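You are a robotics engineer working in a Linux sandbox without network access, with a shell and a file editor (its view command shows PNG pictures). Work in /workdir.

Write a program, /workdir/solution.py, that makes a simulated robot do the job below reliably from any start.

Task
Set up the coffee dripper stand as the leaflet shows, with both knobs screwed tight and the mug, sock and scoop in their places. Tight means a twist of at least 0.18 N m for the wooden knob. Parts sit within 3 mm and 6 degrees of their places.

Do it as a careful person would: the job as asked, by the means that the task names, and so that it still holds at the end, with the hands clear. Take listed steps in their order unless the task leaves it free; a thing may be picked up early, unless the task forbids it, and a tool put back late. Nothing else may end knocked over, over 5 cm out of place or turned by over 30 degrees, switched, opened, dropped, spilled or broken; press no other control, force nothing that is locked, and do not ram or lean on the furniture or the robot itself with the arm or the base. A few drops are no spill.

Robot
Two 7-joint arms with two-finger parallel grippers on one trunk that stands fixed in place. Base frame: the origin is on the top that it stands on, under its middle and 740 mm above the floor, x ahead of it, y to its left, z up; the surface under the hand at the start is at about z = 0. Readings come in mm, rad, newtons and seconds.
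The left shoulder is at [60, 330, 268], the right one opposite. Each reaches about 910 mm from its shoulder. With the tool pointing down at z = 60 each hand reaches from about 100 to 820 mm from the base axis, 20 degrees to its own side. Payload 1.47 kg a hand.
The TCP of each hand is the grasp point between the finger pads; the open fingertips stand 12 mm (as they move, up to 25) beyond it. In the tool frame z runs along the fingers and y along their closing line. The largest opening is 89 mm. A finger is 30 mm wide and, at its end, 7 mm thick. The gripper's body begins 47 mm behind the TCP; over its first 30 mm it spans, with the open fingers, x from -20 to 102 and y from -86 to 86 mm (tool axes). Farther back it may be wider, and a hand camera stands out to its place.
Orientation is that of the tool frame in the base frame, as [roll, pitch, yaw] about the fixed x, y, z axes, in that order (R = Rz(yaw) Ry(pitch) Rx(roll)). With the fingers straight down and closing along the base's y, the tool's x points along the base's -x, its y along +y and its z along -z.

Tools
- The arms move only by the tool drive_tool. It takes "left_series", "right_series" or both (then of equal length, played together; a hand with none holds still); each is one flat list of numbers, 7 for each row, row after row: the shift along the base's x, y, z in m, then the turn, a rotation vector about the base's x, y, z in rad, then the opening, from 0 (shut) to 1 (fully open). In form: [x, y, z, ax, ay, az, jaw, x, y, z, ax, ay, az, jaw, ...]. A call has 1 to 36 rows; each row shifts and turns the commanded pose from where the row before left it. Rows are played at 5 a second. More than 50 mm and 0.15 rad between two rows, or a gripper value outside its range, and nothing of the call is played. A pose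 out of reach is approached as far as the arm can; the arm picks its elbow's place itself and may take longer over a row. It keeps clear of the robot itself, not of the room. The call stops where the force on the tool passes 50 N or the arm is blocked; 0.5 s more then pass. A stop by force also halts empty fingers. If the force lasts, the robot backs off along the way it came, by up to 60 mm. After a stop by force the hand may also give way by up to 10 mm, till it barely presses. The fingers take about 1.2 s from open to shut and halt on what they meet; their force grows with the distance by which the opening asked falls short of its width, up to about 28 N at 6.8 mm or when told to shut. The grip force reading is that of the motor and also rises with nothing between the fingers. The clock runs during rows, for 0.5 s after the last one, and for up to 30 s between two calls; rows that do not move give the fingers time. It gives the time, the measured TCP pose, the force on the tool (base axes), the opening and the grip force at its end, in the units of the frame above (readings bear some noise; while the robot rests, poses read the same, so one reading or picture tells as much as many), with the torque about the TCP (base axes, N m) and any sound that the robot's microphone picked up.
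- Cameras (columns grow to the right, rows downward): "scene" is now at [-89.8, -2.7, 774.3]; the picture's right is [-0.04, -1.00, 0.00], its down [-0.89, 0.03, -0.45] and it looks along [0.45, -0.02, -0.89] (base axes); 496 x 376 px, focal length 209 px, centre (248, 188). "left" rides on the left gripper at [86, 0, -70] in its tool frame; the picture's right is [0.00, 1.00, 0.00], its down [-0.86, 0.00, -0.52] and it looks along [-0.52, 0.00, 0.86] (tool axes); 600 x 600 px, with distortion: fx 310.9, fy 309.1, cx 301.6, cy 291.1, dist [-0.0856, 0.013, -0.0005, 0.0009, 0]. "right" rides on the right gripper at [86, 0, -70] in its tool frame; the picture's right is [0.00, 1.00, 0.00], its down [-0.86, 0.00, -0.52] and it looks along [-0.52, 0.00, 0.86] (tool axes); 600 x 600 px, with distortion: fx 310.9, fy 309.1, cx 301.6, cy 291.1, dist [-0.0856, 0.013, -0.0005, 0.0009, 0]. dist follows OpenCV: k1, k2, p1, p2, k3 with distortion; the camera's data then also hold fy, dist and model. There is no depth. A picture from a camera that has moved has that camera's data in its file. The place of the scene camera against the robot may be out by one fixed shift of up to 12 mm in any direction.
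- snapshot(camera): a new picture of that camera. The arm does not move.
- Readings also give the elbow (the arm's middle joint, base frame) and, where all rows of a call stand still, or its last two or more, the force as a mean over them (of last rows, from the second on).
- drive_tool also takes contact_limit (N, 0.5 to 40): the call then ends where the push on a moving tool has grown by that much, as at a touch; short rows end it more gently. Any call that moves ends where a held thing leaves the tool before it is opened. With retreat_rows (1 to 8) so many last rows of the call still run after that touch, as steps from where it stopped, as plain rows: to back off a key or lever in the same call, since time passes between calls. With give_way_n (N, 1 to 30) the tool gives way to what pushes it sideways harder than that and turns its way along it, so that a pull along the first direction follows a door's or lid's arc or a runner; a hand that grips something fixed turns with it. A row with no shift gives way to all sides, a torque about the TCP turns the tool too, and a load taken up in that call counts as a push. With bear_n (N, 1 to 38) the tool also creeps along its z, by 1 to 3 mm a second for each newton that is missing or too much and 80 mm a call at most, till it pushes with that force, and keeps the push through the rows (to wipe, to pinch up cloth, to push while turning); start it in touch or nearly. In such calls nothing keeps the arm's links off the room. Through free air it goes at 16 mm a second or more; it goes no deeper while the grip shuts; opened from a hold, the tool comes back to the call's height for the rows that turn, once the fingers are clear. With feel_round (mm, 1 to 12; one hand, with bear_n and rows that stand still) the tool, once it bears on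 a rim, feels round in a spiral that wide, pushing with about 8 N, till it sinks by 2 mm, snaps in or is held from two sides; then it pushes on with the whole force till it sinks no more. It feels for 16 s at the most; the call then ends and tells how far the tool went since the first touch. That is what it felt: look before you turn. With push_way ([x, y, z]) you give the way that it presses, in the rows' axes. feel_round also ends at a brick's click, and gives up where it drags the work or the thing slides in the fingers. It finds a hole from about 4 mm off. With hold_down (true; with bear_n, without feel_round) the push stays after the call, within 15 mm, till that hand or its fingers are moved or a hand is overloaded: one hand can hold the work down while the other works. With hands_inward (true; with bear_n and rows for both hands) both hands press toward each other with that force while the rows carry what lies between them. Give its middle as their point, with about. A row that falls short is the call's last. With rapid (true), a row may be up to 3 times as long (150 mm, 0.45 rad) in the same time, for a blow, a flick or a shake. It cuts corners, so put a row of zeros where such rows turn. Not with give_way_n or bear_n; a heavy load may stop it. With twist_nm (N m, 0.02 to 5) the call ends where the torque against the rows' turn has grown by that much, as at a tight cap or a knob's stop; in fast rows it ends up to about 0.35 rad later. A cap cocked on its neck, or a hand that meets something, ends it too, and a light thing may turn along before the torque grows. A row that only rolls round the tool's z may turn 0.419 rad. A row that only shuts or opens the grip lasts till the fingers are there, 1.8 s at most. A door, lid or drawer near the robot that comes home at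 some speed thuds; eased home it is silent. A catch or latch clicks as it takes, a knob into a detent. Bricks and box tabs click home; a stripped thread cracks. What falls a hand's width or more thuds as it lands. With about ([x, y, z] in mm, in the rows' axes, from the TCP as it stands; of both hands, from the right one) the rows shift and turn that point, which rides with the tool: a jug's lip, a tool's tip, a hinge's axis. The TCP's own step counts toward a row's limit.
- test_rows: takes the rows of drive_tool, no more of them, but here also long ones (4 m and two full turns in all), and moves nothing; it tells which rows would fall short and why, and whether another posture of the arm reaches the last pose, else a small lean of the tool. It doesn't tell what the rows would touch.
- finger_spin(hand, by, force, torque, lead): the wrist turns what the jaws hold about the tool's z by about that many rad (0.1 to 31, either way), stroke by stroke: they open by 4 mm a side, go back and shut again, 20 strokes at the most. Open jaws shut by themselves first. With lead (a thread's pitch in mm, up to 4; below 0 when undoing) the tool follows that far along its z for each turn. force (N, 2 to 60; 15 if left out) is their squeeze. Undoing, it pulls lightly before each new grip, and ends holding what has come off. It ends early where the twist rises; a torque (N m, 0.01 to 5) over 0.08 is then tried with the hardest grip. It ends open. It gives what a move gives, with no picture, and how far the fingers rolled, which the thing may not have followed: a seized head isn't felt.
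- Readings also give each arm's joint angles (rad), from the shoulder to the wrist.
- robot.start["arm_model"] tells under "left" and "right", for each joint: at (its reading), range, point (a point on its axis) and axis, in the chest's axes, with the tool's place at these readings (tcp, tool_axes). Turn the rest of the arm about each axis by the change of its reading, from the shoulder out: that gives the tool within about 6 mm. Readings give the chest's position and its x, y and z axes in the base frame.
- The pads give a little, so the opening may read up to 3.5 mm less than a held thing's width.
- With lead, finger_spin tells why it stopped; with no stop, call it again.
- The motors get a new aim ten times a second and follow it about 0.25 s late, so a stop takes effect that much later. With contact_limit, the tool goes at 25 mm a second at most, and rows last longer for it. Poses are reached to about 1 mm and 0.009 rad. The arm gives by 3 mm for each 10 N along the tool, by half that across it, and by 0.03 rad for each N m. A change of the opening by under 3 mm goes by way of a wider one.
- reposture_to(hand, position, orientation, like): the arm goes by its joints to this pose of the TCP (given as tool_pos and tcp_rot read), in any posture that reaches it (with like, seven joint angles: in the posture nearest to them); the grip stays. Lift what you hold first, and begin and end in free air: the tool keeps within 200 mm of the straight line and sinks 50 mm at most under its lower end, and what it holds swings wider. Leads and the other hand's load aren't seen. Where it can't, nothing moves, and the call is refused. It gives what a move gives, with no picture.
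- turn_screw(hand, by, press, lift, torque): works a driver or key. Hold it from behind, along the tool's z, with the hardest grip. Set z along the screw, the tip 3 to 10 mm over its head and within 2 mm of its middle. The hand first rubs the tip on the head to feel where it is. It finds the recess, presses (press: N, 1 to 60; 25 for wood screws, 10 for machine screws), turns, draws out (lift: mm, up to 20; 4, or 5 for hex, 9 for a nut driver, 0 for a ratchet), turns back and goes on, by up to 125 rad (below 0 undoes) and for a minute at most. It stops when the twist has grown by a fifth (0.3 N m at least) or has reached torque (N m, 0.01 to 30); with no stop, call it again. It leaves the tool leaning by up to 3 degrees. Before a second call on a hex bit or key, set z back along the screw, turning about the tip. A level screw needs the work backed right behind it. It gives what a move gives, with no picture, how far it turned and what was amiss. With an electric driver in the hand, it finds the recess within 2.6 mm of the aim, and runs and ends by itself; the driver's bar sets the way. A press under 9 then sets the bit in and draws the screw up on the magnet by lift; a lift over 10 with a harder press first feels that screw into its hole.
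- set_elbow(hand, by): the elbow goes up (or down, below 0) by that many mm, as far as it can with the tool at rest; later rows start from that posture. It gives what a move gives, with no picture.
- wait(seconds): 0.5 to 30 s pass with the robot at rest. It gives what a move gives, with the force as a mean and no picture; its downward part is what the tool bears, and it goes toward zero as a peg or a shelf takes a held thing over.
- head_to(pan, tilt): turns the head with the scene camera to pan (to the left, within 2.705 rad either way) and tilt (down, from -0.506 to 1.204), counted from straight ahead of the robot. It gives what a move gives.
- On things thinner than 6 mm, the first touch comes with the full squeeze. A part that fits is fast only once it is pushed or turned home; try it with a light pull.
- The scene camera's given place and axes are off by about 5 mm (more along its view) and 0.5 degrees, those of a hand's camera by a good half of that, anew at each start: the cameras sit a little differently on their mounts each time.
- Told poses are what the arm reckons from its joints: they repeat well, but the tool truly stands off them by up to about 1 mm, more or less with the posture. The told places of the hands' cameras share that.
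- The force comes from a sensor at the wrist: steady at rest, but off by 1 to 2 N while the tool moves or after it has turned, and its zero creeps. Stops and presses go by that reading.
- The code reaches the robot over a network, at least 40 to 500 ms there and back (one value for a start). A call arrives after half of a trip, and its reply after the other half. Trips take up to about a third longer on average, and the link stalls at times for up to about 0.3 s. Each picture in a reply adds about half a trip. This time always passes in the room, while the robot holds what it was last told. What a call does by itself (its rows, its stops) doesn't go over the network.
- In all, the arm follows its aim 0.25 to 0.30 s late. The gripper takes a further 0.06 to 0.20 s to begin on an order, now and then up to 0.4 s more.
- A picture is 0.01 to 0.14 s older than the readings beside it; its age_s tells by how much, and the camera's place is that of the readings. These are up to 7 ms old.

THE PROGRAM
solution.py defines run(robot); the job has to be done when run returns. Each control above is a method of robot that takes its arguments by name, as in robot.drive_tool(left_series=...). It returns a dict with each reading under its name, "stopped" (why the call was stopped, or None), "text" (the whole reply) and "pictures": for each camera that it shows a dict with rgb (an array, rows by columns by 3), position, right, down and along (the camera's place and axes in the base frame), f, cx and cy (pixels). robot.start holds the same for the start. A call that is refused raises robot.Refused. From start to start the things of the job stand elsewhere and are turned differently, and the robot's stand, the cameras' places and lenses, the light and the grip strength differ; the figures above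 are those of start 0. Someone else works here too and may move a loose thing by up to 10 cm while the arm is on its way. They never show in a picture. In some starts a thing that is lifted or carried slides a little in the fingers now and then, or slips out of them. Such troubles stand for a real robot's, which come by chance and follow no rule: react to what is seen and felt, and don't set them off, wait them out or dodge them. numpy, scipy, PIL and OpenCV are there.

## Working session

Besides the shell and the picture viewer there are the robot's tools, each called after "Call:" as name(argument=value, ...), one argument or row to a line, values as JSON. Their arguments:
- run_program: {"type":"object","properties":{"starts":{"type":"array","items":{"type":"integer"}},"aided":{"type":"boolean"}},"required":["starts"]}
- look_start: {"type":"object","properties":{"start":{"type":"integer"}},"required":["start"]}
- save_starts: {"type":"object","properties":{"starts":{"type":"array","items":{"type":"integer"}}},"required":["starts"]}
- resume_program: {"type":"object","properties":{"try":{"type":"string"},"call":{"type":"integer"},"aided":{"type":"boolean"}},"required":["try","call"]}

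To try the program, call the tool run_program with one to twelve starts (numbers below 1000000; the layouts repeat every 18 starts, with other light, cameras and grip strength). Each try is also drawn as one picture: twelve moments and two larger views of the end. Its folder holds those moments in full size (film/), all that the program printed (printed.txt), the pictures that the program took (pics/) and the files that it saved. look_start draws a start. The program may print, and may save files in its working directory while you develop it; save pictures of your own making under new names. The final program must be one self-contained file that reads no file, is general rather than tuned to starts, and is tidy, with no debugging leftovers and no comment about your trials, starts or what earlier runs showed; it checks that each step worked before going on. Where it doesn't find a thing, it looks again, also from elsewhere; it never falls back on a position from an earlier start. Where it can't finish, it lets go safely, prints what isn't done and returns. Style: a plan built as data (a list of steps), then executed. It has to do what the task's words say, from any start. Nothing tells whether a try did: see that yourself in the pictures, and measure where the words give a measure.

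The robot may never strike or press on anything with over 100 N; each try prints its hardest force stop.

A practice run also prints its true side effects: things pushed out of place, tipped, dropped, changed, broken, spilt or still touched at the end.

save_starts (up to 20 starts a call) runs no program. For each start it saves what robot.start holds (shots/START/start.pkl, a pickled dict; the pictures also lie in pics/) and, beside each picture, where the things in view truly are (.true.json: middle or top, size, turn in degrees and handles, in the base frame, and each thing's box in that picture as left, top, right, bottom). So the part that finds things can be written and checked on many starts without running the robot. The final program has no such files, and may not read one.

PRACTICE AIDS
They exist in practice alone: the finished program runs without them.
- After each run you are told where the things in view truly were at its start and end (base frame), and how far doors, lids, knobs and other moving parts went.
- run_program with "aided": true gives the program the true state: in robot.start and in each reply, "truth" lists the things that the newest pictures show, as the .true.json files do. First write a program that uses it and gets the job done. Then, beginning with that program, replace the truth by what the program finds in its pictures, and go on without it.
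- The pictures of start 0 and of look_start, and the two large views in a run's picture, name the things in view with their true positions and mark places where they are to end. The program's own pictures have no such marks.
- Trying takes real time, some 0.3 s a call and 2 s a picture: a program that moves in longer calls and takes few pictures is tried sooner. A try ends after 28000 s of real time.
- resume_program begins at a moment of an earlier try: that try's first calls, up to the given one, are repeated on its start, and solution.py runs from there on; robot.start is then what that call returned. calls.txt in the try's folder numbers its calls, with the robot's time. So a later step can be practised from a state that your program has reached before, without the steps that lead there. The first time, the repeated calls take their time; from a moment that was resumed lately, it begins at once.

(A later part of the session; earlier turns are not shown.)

Call:
run_program(
  starts=[1035,1036,1038,1039,1041,1043,1044,1055,1058,1064],
)

```text
start 1035: the program ran to its end; ended at 1254 s after 620 calls; force stops 0; side effects: none; picture: runs/040_start1035/film.png
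truly, at the start (base frame, mm): dripper base middle [376.0, 59.0, 11.0], turned -160.0 degrees; dripper post middle [199.0, 8.0, 10.0], turned 44.0 degrees; dripper post middle [151.0, -41.0, 10.0], turned 38.0 degrees; dripper top middle [459.0, 276.0, 7.0], turned 147.0 degrees; enamel mug middle [335.0, -204.0, 33.0], turned 51.0 degrees; cotton coffee sock middle [80.0, -129.0, 60.0], turned -1.0 degrees; coffee scoop middle [746.0, 316.0, 8.0], turned -3.0 degrees; wooden knob middle [574.0, 396.0, 13.0], turned 25.0 degrees; wooden knob middle [551.0, 43.0, 13.0], turned 53.0 degrees; scoop block middle [698.0, 251.0, 13.0], turned 40.0 degrees; clay beaker middle [80.0, -100.0, 46.0], turned 7.0 degrees; leaflet middle [354.0, 568.0, 133.0], turned 34.0 degrees
truly, at the end (base frame, mm): dripper base middle [373.0, 58.0, 11.0], turned -161.0 degrees; dripper post middle [439.0, 75.0, 118.0], turned 16.0 degrees; dripper post middle [311.0, 32.0, 118.0], turned 16.0 degrees; dripper top middle [375.0, 53.0, 214.0], turned -161.0 degrees; enamel mug middle [376.0, 65.0, 51.0], turned 78.0 degrees; cotton coffee sock middle [366.0, 81.0, 189.0], turned -162.0 degrees; coffee scoop middle [295.0, 77.0, 62.0], turned -160.0 degrees; wooden knob middle [312.0, 32.0, 234.0], turned -128.0 degrees; wooden knob middle [439.0, 75.0, 233.0], turned -125.0 degrees; inner terrace door middle [-378.0, 270.0, 625.0], slid to 1150.0 (shut 0.0, open 2200.0); middle terrace door middle [-418.0, 298.0, 626.0], slid to 0.0 (shut 0.0, open 1120.0)
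truly, parts that move: inner terrace door slides from 0 (shut) to 2200 (open) mm: 1150 at the start, 1150 to 1150 on the way, 1150 at the end; middle terrace door slides from 0 (shut) to 1120 (open) mm: 0 at the start, 0 to 0 on the way, 0 at the end
right post into its socket: the post B has shifted in the fingers
The dripper stand is set up.

start 1036: the program ran to its end; ended at 1389 s after 610 calls; force stops 0; side effects: none; picture: runs/040_start1036/film.png
truly, at the start (base frame, mm): dripper base middle [384.0, -11.0, 11.0], turned -14.0 degrees; dripper post middle [196.0, -19.0, 10.0], turned 49.0 degrees; dripper post middle [212.0, -143.0, 10.0], turned 44.0 degrees; dripper top middle [514.0, 297.0, 7.0], turned -136.0 degrees; enamel mug middle [217.0, -238.0, 33.0], turned -56.0 degrees; cotton coffee sock middle [-40.0, -162.0, 15.0], turned -132.0 degrees; coffee scoop middle [587.0, 166.0, 9.0], turned 91.0 degrees; wooden knob middle [520.0, 59.0, 13.0], turned 106.0 degrees; wooden knob middle [796.0, 253.0, 13.0], turned -40.0 degrees; leaflet middle [418.0, 528.0, 133.0], turned 45.0 degrees; scoop block middle [679.0, 283.0, 13.0], turned 45.0 degrees; clay beaker middle [64.0, -106.0, 46.0], turned 45.0 degrees
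truly, at the end (base frame, mm): dripper base middle [384.0, -12.0, 11.0], turned -13.0 degrees; dripper post middle [320.0, 8.0, 118.0], turned -16.0 degrees; dripper post middle [451.0, -23.0, 118.0], turned 164.0 degrees; dripper top middle [386.0, -6.0, 214.0], turned -13.0 degrees; enamel mug middle [379.0, -16.0, 51.0], turned -131.0 degrees; cotton coffee sock middle [379.0, -36.0, 189.0], turned -13.0 degrees; coffee scoop middle [441.0, -70.0, 62.0], turned -12.0 degrees; wooden knob middle [451.0, -23.0, 234.0], turned 99.0 degrees; wooden knob middle [320.0, 8.0, 233.0], turned 176.0 degrees; leaflet middle [418.0, 528.0, 133.0], turned 45.0 degrees; scoop block middle [679.0, 283.0, 13.0], turned 45.0 degrees
mug into the recess: the mug is not where it was
The dripper stand is set up.

start 1038: the program ran to its end; ended at 1315 s after 609 calls; force stops 0; side effects: none; picture: runs/040_start1038/film.png
truly, at the start (base frame, mm): dripper base middle [176.0, 154.0, 11.0], turned 57.0 degrees; dripper post middle [254.0, -18.0, 10.0], turned 94.0 degrees; dripper post middle [186.0, -66.0, 10.0], turned 89.0 degrees; dripper top middle [168.0, 434.0, 7.0], turned -180.0 degrees; enamel mug middle [390.0, -164.0, 33.0], turned 5.0 degrees; cotton coffee sock middle [152.0, -175.0, 60.0], turned 97.0 degrees; coffee scoop middle [370.0, 240.0, 9.0], turned 77.0 degrees; wooden knob middle [330.0, 316.0, 13.0], turned 10.0 degrees; wooden knob middle [406.0, 471.0, 13.0], turned -100.0 degrees; scoop block middle [330.0, 530.0, 13.0], turned 90.0 degrees; clay beaker middle [124.0, -178.0, 46.0], turned 105.0 degrees
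truly, at the end (base frame, mm): dripper base middle [176.0, 155.0, 11.0], turned 57.0 degrees; dripper post middle [135.0, 101.0, 118.0], turned 55.0 degrees; dripper post middle [208.0, 215.0, 118.0], turned 55.0 degrees; dripper top middle [171.0, 158.0, 214.0], turned 58.0 degrees; enamel mug middle [176.0, 148.0, 51.0], turned -61.0 degrees; cotton coffee sock middle [196.0, 141.0, 189.0], turned 58.0 degrees; coffee scoop middle [248.0, 190.0, 62.0], turned 58.0 degrees; wooden knob middle [208.0, 215.0, 233.0], turned 56.0 degrees; wooden knob middle [135.0, 101.0, 233.0], turned -60.0 degrees; scoop block middle [330.0, 530.0, 13.0], turned 90.0 degrees
left post into its socket: the post A slipped out of the fingers
The dripper stand is set up.

start 1039: the program ran to its end; ended at 1367 s after 659 calls; force stops 0; side effects: none; picture: runs/040_start1039/film.png
truly, at the start (base frame, mm): dripper base middle [351.0, 65.0, 11.0], turned -46.0 degrees; dripper post middle [212.0, 4.0, 10.0], turned 42.0 degrees; dripper post middle [232.0, -129.0, 10.0], turned 65.0 degrees; dripper top middle [565.0, 247.0, 7.0], turned -39.0 degrees; enamel mug middle [168.0, -241.0, 33.0], turned -65.0 degrees; cotton coffee sock middle [75.0, -116.0, 60.0], turned 46.0 degrees; coffee scoop middle [416.0, 283.0, 9.0], turned -135.0 degrees; wooden knob middle [715.0, 166.0, 13.0], turned 43.0 degrees; wooden knob middle [783.0, 330.0, 13.0], turned -71.0 degrees; leaflet middle [386.0, 549.0, 133.0], turned 45.0 degrees; scoop block middle [679.0, 283.0, 13.0], turned 45.0 degrees; clay beaker middle [54.0, -96.0, 46.0], turned 54.0 degrees
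truly, at the end (base frame, mm): dripper base middle [353.0, 62.0, 11.0], turned -45.0 degrees; dripper post middle [404.0, 17.0, 118.0], turned 133.0 degrees; dripper post middle [308.0, 113.0, 118.0], turned 133.0 degrees; dripper top middle [357.0, 65.0, 214.0], turned 135.0 degrees; enamel mug middle [346.0, 61.0, 51.0], turned -162.0 degrees; cotton coffee sock middle [337.0, 44.0, 189.0], turned -45.0 degrees; coffee scoop middle [370.0, -16.0, 62.0], turned -45.0 degrees; wooden knob middle [308.0, 113.0, 233.0], turned -17.0 degrees; wooden knob middle [404.0, 17.0, 233.0], turned -71.0 degrees; leaflet middle [386.0, 549.0, 133.0], turned 45.0 degrees
scoop into its hole: the scoop did not go in
The dripper stand is set up.

start 1041: the program ran to its end; ended at 1467 s after 753 calls; force stops 0; side effects: none; picture: runs/040_start1041/film.png
truly, at the start (base frame, mm): dripper base middle [140.0, 102.0, 11.0], turned 95.0 degrees; dripper post middle [244.0, -39.0, 10.0], turned 143.0 degrees; dripper post middle [388.0, -57.0, 10.0], turned 131.0 degrees; dripper top middle [-110.0, 227.0, 7.0], turned 68.0 degrees; enamel mug middle [456.0, 102.0, 33.0], turned -52.0 degrees; cotton coffee sock middle [559.0, -156.0, 15.0], turned 103.0 degrees; coffee scoop middle [207.0, 278.0, 9.0], turned -144.0 degrees; wooden knob middle [295.0, 222.0, 13.0], turned -115.0 degrees; clay beaker middle [389.0, -219.0, 46.0], turned 135.0 degrees
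truly, at the end (base frame, mm): dripper base middle [128.0, 102.0, 11.0], turned 82.0 degrees; dripper post middle [113.0, 36.0, 118.0], turned 80.0 degrees; dripper post middle [133.0, 170.0, 118.0], turned -101.0 degrees; dripper top middle [122.0, 103.0, 214.0], turned -98.0 degrees; enamel mug middle [133.0, 95.0, 51.0], turned -37.0 degrees; cotton coffee sock middle [150.0, 98.0, 189.0], turned 81.0 degrees; coffee scoop middle [180.0, 164.0, 62.0], turned 82.0 degrees; wooden knob middle [132.0, 169.0, 234.0], turned -21.0 degrees; wooden knob middle [113.0, 36.0, 233.0], turned -50.0 degrees; scoop block middle [0.0, 396.0, 13.0], turned 135.0 degrees; leaflet middle [-249.0, 14.0, 133.0], turned 136.0 degrees; clay beaker middle [389.0, -219.0, 46.0], turned 135.0 degrees
truly, parts that move: inner terrace door slides from 0 (shut) to 2200 (open) mm: 1150 at the start, 1150 to 1150 on the way, 1150 at the end; middle terrace door slides from 0 (shut) to 1120 (open) mm: 0 at the start, 0 to 0 on the way, 0 at the end
right post into its socket: the post B did not go in
sock into the top: the sock is not where it was
The dripper stand is set up.

start 1043: the program ran to its end; ended at 1346 s after 614 calls; force stops 0; side effects: none; picture: runs/040_start1043/film.png
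truly, at the start (base frame, mm): dripper base middle [341.0, 126.0, 11.0], turned 171.0 degrees; dripper post middle [162.0, 46.0, 10.0], turned 54.0 degrees; dripper post middle [230.0, -140.0, 10.0], turned 38.0 degrees; dripper top middle [574.0, 218.0, 7.0], turned 150.0 degrees; enamel mug middle [420.0, -112.0, 33.0], turned 86.0 degrees; cotton coffee sock middle [146.0, -255.0, 15.0], turned -97.0 degrees; coffee scoop middle [675.0, 441.0, 9.0], turned -149.0 degrees; wooden knob middle [571.0, 41.0, 13.0], turned 135.0 degrees; wooden knob middle [475.0, 36.0, 13.0], turned -52.0 degrees; leaflet middle [293.0, 558.0, 133.0], turned 46.0 degrees; scoop block middle [679.0, 283.0, 13.0], turned 45.0 degrees
truly, at the end (base frame, mm): dripper base middle [339.0, 133.0, 11.0], turned 123.0 degrees; dripper post middle [372.0, 73.0, 118.0], turned 31.0 degrees; dripper post middle [298.0, 187.0, 118.0], turned 121.0 degrees; dripper top middle [335.0, 130.0, 214.0], turned -56.0 degrees; enamel mug middle [345.0, 133.0, 51.0], turned 4.0 degrees; cotton coffee sock middle [359.0, 145.0, 189.0], turned 123.0 degrees; coffee scoop middle [339.0, 213.0, 62.0], turned 121.0 degrees; wooden knob middle [299.0, 186.0, 234.0], turned -108.0 degrees; wooden knob middle [372.0, 73.0, 233.0], turned 54.0 degrees; leaflet middle [293.0, 558.0, 133.0], turned 46.0 degrees
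The dripper stand is set up.

start 1044: the program ran to its end; ended at 1904 s after 863 calls; force stops 0; side effects: none; picture: runs/040_start1044/film.png
truly, at the start (base frame, mm): dripper base middle [194.0, 159.0, 11.0], turned 143.0 degrees; dripper post middle [214.0, -31.0, 10.0], turned 48.0 degrees; dripper post middle [182.0, -102.0, 10.0], turned 45.0 degrees; dripper top middle [347.0, 319.0, 7.0], turned -146.0 degrees; enamel mug middle [204.0, -267.0, 33.0], turned -47.0 degrees; cotton coffee sock middle [380.0, 66.0, 15.0], turned 176.0 degrees; coffee scoop middle [558.0, 120.0, 9.0], turned -17.0 degrees; wooden knob middle [460.0, -106.0, 13.0], turned -75.0 degrees; wooden knob middle [401.0, 215.0, 13.0], turned -40.0 degrees; leaflet middle [282.0, 536.0, 133.0], turned 47.0 degrees
truly, at the end (base frame, mm): dripper base middle [199.0, 165.0, 11.0], turned 69.0 degrees; dripper post middle [170.0, 104.0, 118.0], turned 67.0 degrees; dripper post middle [218.0, 230.0, 118.0], turned 66.0 degrees; dripper top middle [194.0, 167.0, 214.0], turned 70.0 degrees; enamel mug middle [201.0, 159.0, 51.0], turned -51.0 degrees; cotton coffee sock middle [222.0, 156.0, 189.0], turned 69.0 degrees; coffee scoop middle [263.0, 213.0, 62.0], turned 69.0 degrees; wooden knob middle [170.0, 104.0, 233.0], turned -81.0 degrees; wooden knob middle [218.0, 230.0, 234.0], turned -157.0 degrees
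right post into its socket: the post B slipped out of the fingers
top over the studs: the top slipped out of the fingers
top over the studs: the top has shifted in the fingers
top over the studs: the top did not go in
top over the studs: the top slipped out of the fingers
top over the studs: the top did not go in
top over the studs: the top has shifted in the fingers
The dripper stand is set up.

start 1055: the program ran to its end; ended at 1354 s after 628 calls; force stops 0; side effects: none; picture: runs/040_start1055/film.png
truly, at the start (base frame, mm): dripper base middle [462.0, 27.0, 11.0], turned 56.0 degrees; dripper post middle [336.0, -92.0, 10.0], turned 46.0 degrees; dripper post middle [252.0, -141.0, 10.0], turned 45.0 degrees; dripper top middle [477.0, 299.0, 7.0], turned 37.0 degrees; enamel mug middle [208.0, -233.0, 33.0], turned 10.0 degrees; cotton coffee sock middle [266.0, 125.0, 15.0], turned -138.0 degrees; coffee scoop middle [568.0, 213.0, 9.0], turned 106.0 degrees; wooden knob middle [709.0, 144.0, 13.0], turned 50.0 degrees; wooden knob middle [634.0, 123.0, 13.0], turned -21.0 degrees; leaflet middle [366.0, 549.0, 133.0], turned 56.0 degrees; clay beaker middle [64.0, -106.0, 46.0], turned 45.0 degrees
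truly, at the end (base frame, mm): dripper base middle [462.0, 27.0, 11.0], turned 55.0 degrees; dripper post middle [496.0, 86.0, 118.0], turned 143.0 degrees; dripper post middle [420.0, -26.0, 118.0], turned -37.0 degrees; dripper top middle [458.0, 30.0, 214.0], turned -124.0 degrees; enamel mug middle [464.0, 20.0, 51.0], turned -63.0 degrees; cotton coffee sock middle [482.0, 13.0, 189.0], turned 55.0 degrees; coffee scoop middle [537.0, 58.0, 62.0], turned 56.0 degrees; wooden knob middle [496.0, 85.0, 234.0], turned 134.0 degrees; wooden knob middle [420.0, -25.0, 233.0], turned 19.0 degrees; leaflet middle [366.0, 549.0, 133.0], turned 56.0 degrees
The dripper stand is set up.

start 1058: the program ran to its end; ended at 1539 s after 665 calls; force stops 0; side effects: none; picture: runs/040_start1058/film.png
truly, at the start (base frame, mm): dripper base middle [186.0, 206.0, 11.0], turned 119.0 degrees; dripper post middle [292.0, 62.0, 10.0], turned 132.0 degrees; dripper post middle [287.0, -32.0, 10.0], turned 141.0 degrees; dripper top middle [-112.0, 349.0, 7.0], turned -32.0 degrees; enamel mug middle [527.0, -57.0, 33.0], turned 155.0 degrees; cotton coffee sock middle [246.0, -205.0, 60.0], turned 124.0 degrees; coffee scoop middle [3.0, 526.0, 9.0], turned -100.0 degrees; wooden knob middle [-74.0, 208.0, 13.0], turned -40.0 degrees; wooden knob middle [-5.0, 209.0, 13.0], turned 52.0 degrees; clay beaker middle [222.0, -221.0, 46.0], turned 132.0 degrees
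truly, at the end (base frame, mm): dripper base middle [214.0, 176.0, 11.0], turned 73.0 degrees; dripper post middle [189.0, 113.0, 118.0], turned 71.0 degrees; dripper post middle [229.0, 242.0, 118.0], turned 70.0 degrees; dripper top middle [208.0, 178.0, 214.0], turned 73.0 degrees; enamel mug middle [216.0, 169.0, 51.0], turned -46.0 degrees; cotton coffee sock middle [235.0, 169.0, 189.0], turned 73.0 degrees; coffee scoop middle [275.0, 228.0, 62.0], turned 75.0 degrees; wooden knob middle [229.0, 242.0, 234.0], turned 35.0 degrees; wooden knob middle [189.0, 113.0, 233.0], turned 47.0 degrees
mug into the recess: the mug slipped out of the fingers
top over the studs: the top has shifted in the fingers
top over the studs: the top did not go in
top over the studs: the top did not go in
The dripper stand is set up.

start 1064: the program ran to its end; ended at 1663 s after 701 calls; force stops 0; side effects: none; picture: runs/040_start1064/film.png
truly, at the start (base frame, mm): dripper base middle [260.0, 119.0, 11.0], turned -124.0 degrees; dripper post middle [223.0, -49.0, 10.0], turned 47.0 degrees; dripper post middle [201.0, -102.0, 10.0], turned 42.0 degrees; dripper top middle [522.0, 300.0, 7.0], turned 49.0 degrees; enamel mug middle [183.0, -286.0, 33.0], turned 125.0 degrees; cotton coffee sock middle [106.0, -116.0, 60.0], turned 44.0 degrees; coffee scoop middle [545.0, 7.0, 9.0], turned -126.0 degrees; wooden knob middle [435.0, -6.0, 13.0], turned -106.0 degrees; wooden knob middle [299.0, -55.0, 13.0], turned 36.0 degrees; clay beaker middle [85.0, -95.0, 46.0], turned 52.0 degrees
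truly, at the end (base frame, mm): dripper base middle [271.0, 177.0, 11.0], turned -76.0 degrees; dripper post middle [259.0, 244.0, 118.0], turned 101.0 degrees; dripper post middle [292.0, 113.0, 118.0], turned 101.0 degrees; dripper top middle [277.0, 179.0, 214.0], turned 104.0 degrees; enamel mug middle [265.0, 180.0, 51.0], turned 167.0 degrees; cotton coffee sock middle [249.0, 172.0, 189.0], turned -76.0 degrees; coffee scoop middle [246.0, 101.0, 62.0], turned -75.0 degrees; wooden knob middle [292.0, 113.0, 234.0], turned -69.0 degrees; wooden knob middle [259.0, 244.0, 233.0], turned 6.0 degrees; leaflet middle [321.0, 494.0, 133.0], turned 39.0 degrees
truly, parts that move: inner terrace door slides from 0 (shut) to 2200 (open) mm: 1150 at the start, 1150 to 1150 on the way, 1150 at the end; middle terrace door slides from 0 (shut) to 1120 (open) mm: 0 at the start, 0 to 0 on the way, 0 at the end
mug into the recess: the mug did not go in
mug into the recess: the base has moved
scoop into its hole: the scoop slipped out of the fingers
The dripper stand is set up.
```

```bash
cd /workdir; cmp solution.py runs/040_start1064/solution.py && echo same; python3 - <<'E'
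import numpy as np,glob,cv2
ends={
1035:dict(base=(373,58,-161),posts=[(439,75),(311,32)],top=(375,53,-161),mug=(376,65,78),sock=(366,81,-162),scoop=(295,77,-160),knobs=[(312,32),(439,75)]),
1036:dict(base=(384,-12,-13),posts=[(320,8),(451,-23)],top=(386,-6,-13),mug=(379,-16,-131),sock=(379,-36,-13),scoop=(441,-70,-12),knobs=[(451,-23),(320,8)]),
1038:dict(base=(176,155,57),posts=[(135,101),(208,215)],top=(171,158,58),mug=(176,148,-61),sock=(196,141,58),scoop=(248,190,58),knobs=[(208,215),(135,101)]),
1039:dict(base=(353,62,-45),posts=[(404,17),(308,113)],top=(357,65,135),mug=(346,61,-162),sock=(337,44,-45),scoop=(370,-16,-45),knobs=[(308,113),(404,17)]),
1041:dict(base=(128,102,82),posts=[(113,36),(133,170)],top=(122,103,-98),mug=(133,95,-37),sock=(150,98,81),scoop=(180,164,82),knobs=[(132,169),(113,36)]),
1043:dict(base=(339,133,123),posts=[(372,73),(298,187)],top=(335,130,-56),mug=(345,133,4),sock=(359,145,123),scoop=(339,213,121),knobs=[(299,186),(372,73)]),
1044:dict(base=(199,165,69),posts=[(170,104),(218,230)],top=(194,167,70),mug=(201,159,-51),sock=(222,156,69),scoop=(263,213,69),knobs=[(170,104),(218,230)]),
1055:dict(base=(462,27,55),posts=[(496,86),(420,-26)],top=(458,30,-124),mug=(464,20,-63),sock=(482,13,55),scoop=(537,58,56),knobs=[(496,85),(420,-25)]),
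1058:dict(base=(214,176,73),posts=[(189,113),(229,242)],top=(208,178,73),mug=(216,169,-46),sock=(235,169,73),scoop=(275,228,75),knobs=[(229,242),(189,113)]),
1064:dict(base=(271,177,-76),posts=[(259,244),(292,113)],top=(277,179,104),mug=(265,180,167),sock=(249,172,-76),scoop=(246,101,-75),knobs=[(292,113),(259,244)]),
}
w=lambda a:(a+180)%360-180
tiles=[]
for s,e in ends.items():
    b=e['base']; a=np.radians(b[2]); R=np.array([[np.cos(a),np.sin(a)],[-np.sin(a),np.cos(a)]])
    L=lambda p:tuple(np.round(R@(np.array(p[:2])-b[:2]),1)); f=lambda p:'(%.1f %.1f)'%L(p)
    print(s,'posts',*[f(p) for p in sorted(e['posts'],key=L)],'knobs',*[f(p) for p in sorted(e['knobs'],key=L)],'top',f(e['top']),(e['top'][2]-b[2]+90)%180-90,'mug',f(e['mug']),w(e['mug'][2]-b[2]),'sock',f(e['sock']),w(e['sock'][2]-b[2]),'scoop',f(e['scoop']),w(e['scoop'][2]-b[2]))
    fs=sorted([f for f in glob.glob(f'runs/040_start{s}/pics/*.png') if 'scene' not in f],key=lambda f:int(f.split('/')[-1].split('_')[0]))
    im=cv2.resize(cv2.imread(fs[-2])[40:500,70:530],(380,380),interpolation=cv2.INTER_AREA); cv2.putText(im,str(s),(4,16),0,0.55,(0,255,255),2); tiles.append(im)
cv2.imwrite('pics/ends040.png',np.vstack([np.hstack(tiles[:5]),np.hstack(tiles[5:])]))
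E
grep -n "open(\|imwrite\|pickle\|truth" solution.py
```

```text
same
1035 posts (-67.9 5.4) (67.1 4.4) knobs (-67.9 5.4) (66.1 4.7) top (-0.3 5.4) 0 mug (-5.1 -5.6) -121 sock (-0.9 -24.0) -1 scoop (67.6 -43.4) 1
1036 posts (-66.9 5.1) (67.8 4.4) knobs (-66.9 5.1) (67.8 4.4) top (0.6 6.3) 0 mug (-4.0 -5.0) -118 sock (0.5 -24.5) 0 scoop (68.6 -43.7) 1
1038 posts (-67.6 5.0) (67.7 5.8) knobs (-67.6 5.0) (67.7 5.8) top (-0.2 5.8) 1 mug (-5.9 -3.8) -118 sock (-0.8 -24.4) 1 scoop (68.6 -41.3) 1
1039 posts (-67.9 4.2) (67.9 4.2) knobs (-67.9 4.2) (67.9 4.2) top (0.7 4.9) 0 mug (-4.2 -5.7) -117 sock (1.4 -24.0) 0 scoop (67.2 -43.1) 0
1041 posts (-67.4 5.7) (68.0 4.5) knobs (-67.4 5.7) (66.9 5.4) top (0.2 6.1) 0 mug (-6.2 -5.9) -119 sock (-0.9 -22.3) -1 scoop (68.6 -42.9) 0
1043 posts (-68.3 5.0) (67.6 5.0) knobs (-68.3 5.0) (66.2 4.7) top (-0.3 5.0) 1 mug (-3.3 -5.0) -119 sock (-0.8 -23.3) 0 scoop (67.1 -43.6) -2
1044 posts (-67.3 5.2) (67.5 5.6) knobs (-67.3 5.2) (67.5 5.6) top (0.1 5.4) 1 mug (-4.9 -4.0) -120 sock (-0.2 -24.7) 0 scoop (67.7 -42.5) 0
1055 posts (-67.5 4.0) (67.8 6.0) knobs (-66.7 4.6) (67.0 5.4) top (0.2 5.0) 1 mug (-4.6 -5.7) -118 sock (0.0 -24.4) 0 scoop (68.4 -43.7) 1
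1058 posts (-67.6 5.5) (67.5 5.0) knobs (-67.6 5.5) (67.5 5.0) top (0.2 6.3) 0 mug (-6.1 -4.0) -119 sock (-0.6 -22.1) 0 scoop (67.6 -43.1) 2
1064 posts (-67.9 4.6) (67.2 4.9) knobs (-67.9 4.6) (67.2 4.9) top (-0.5 6.3) 0 mug (-4.4 -5.1) -117 sock (-0.5 -22.6) 0 scoop (67.7 -42.6) 1
```

View /workdir/pics/ends040.png

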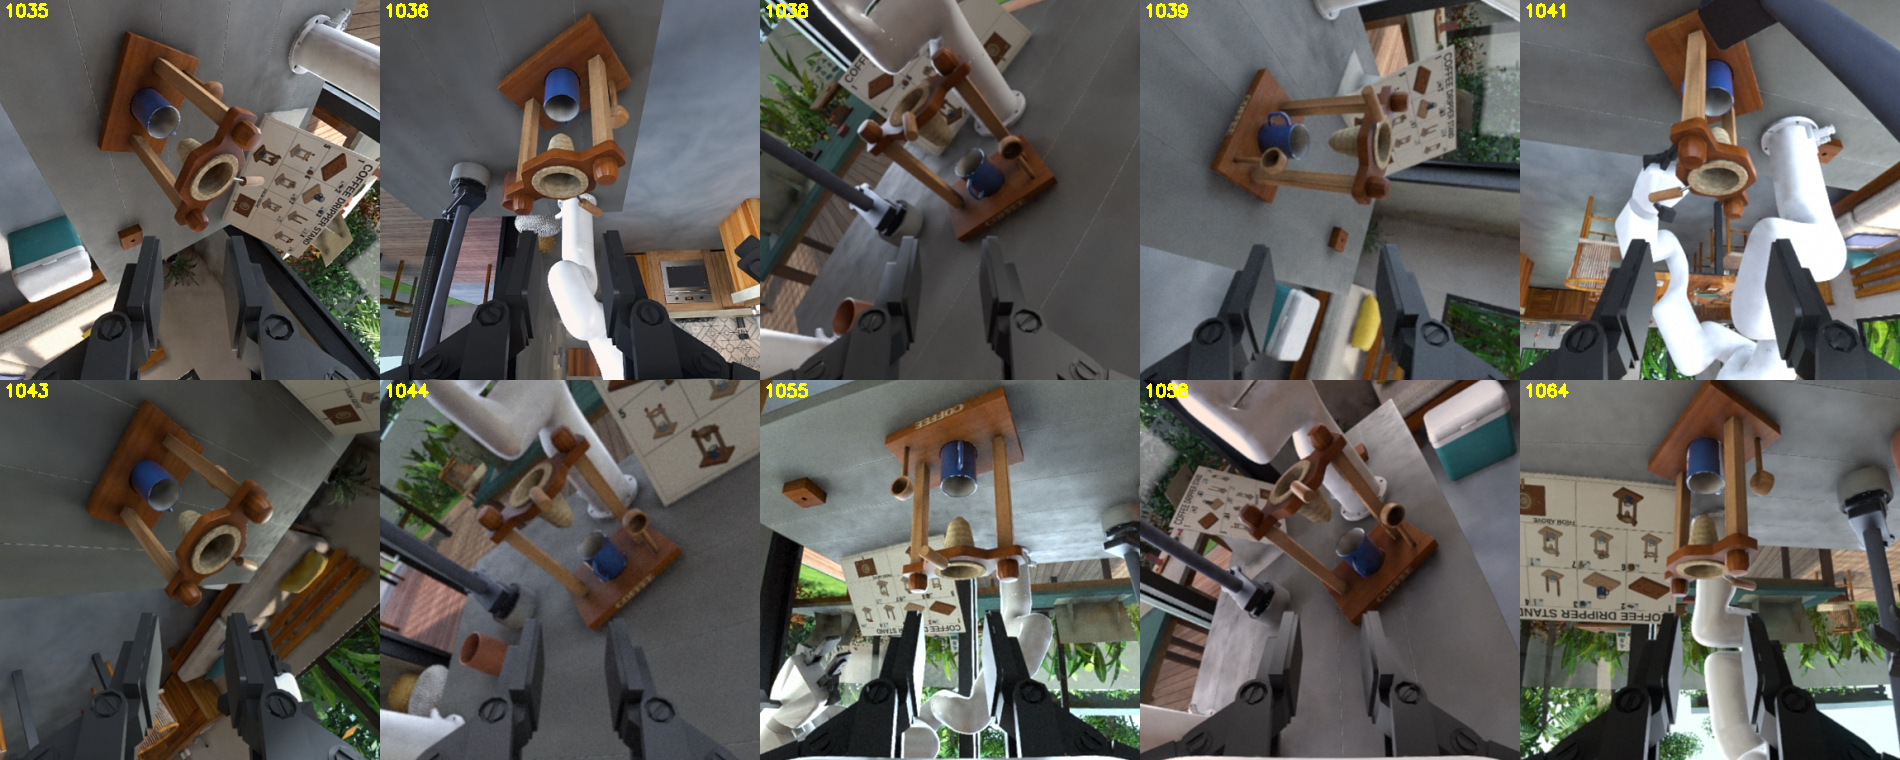

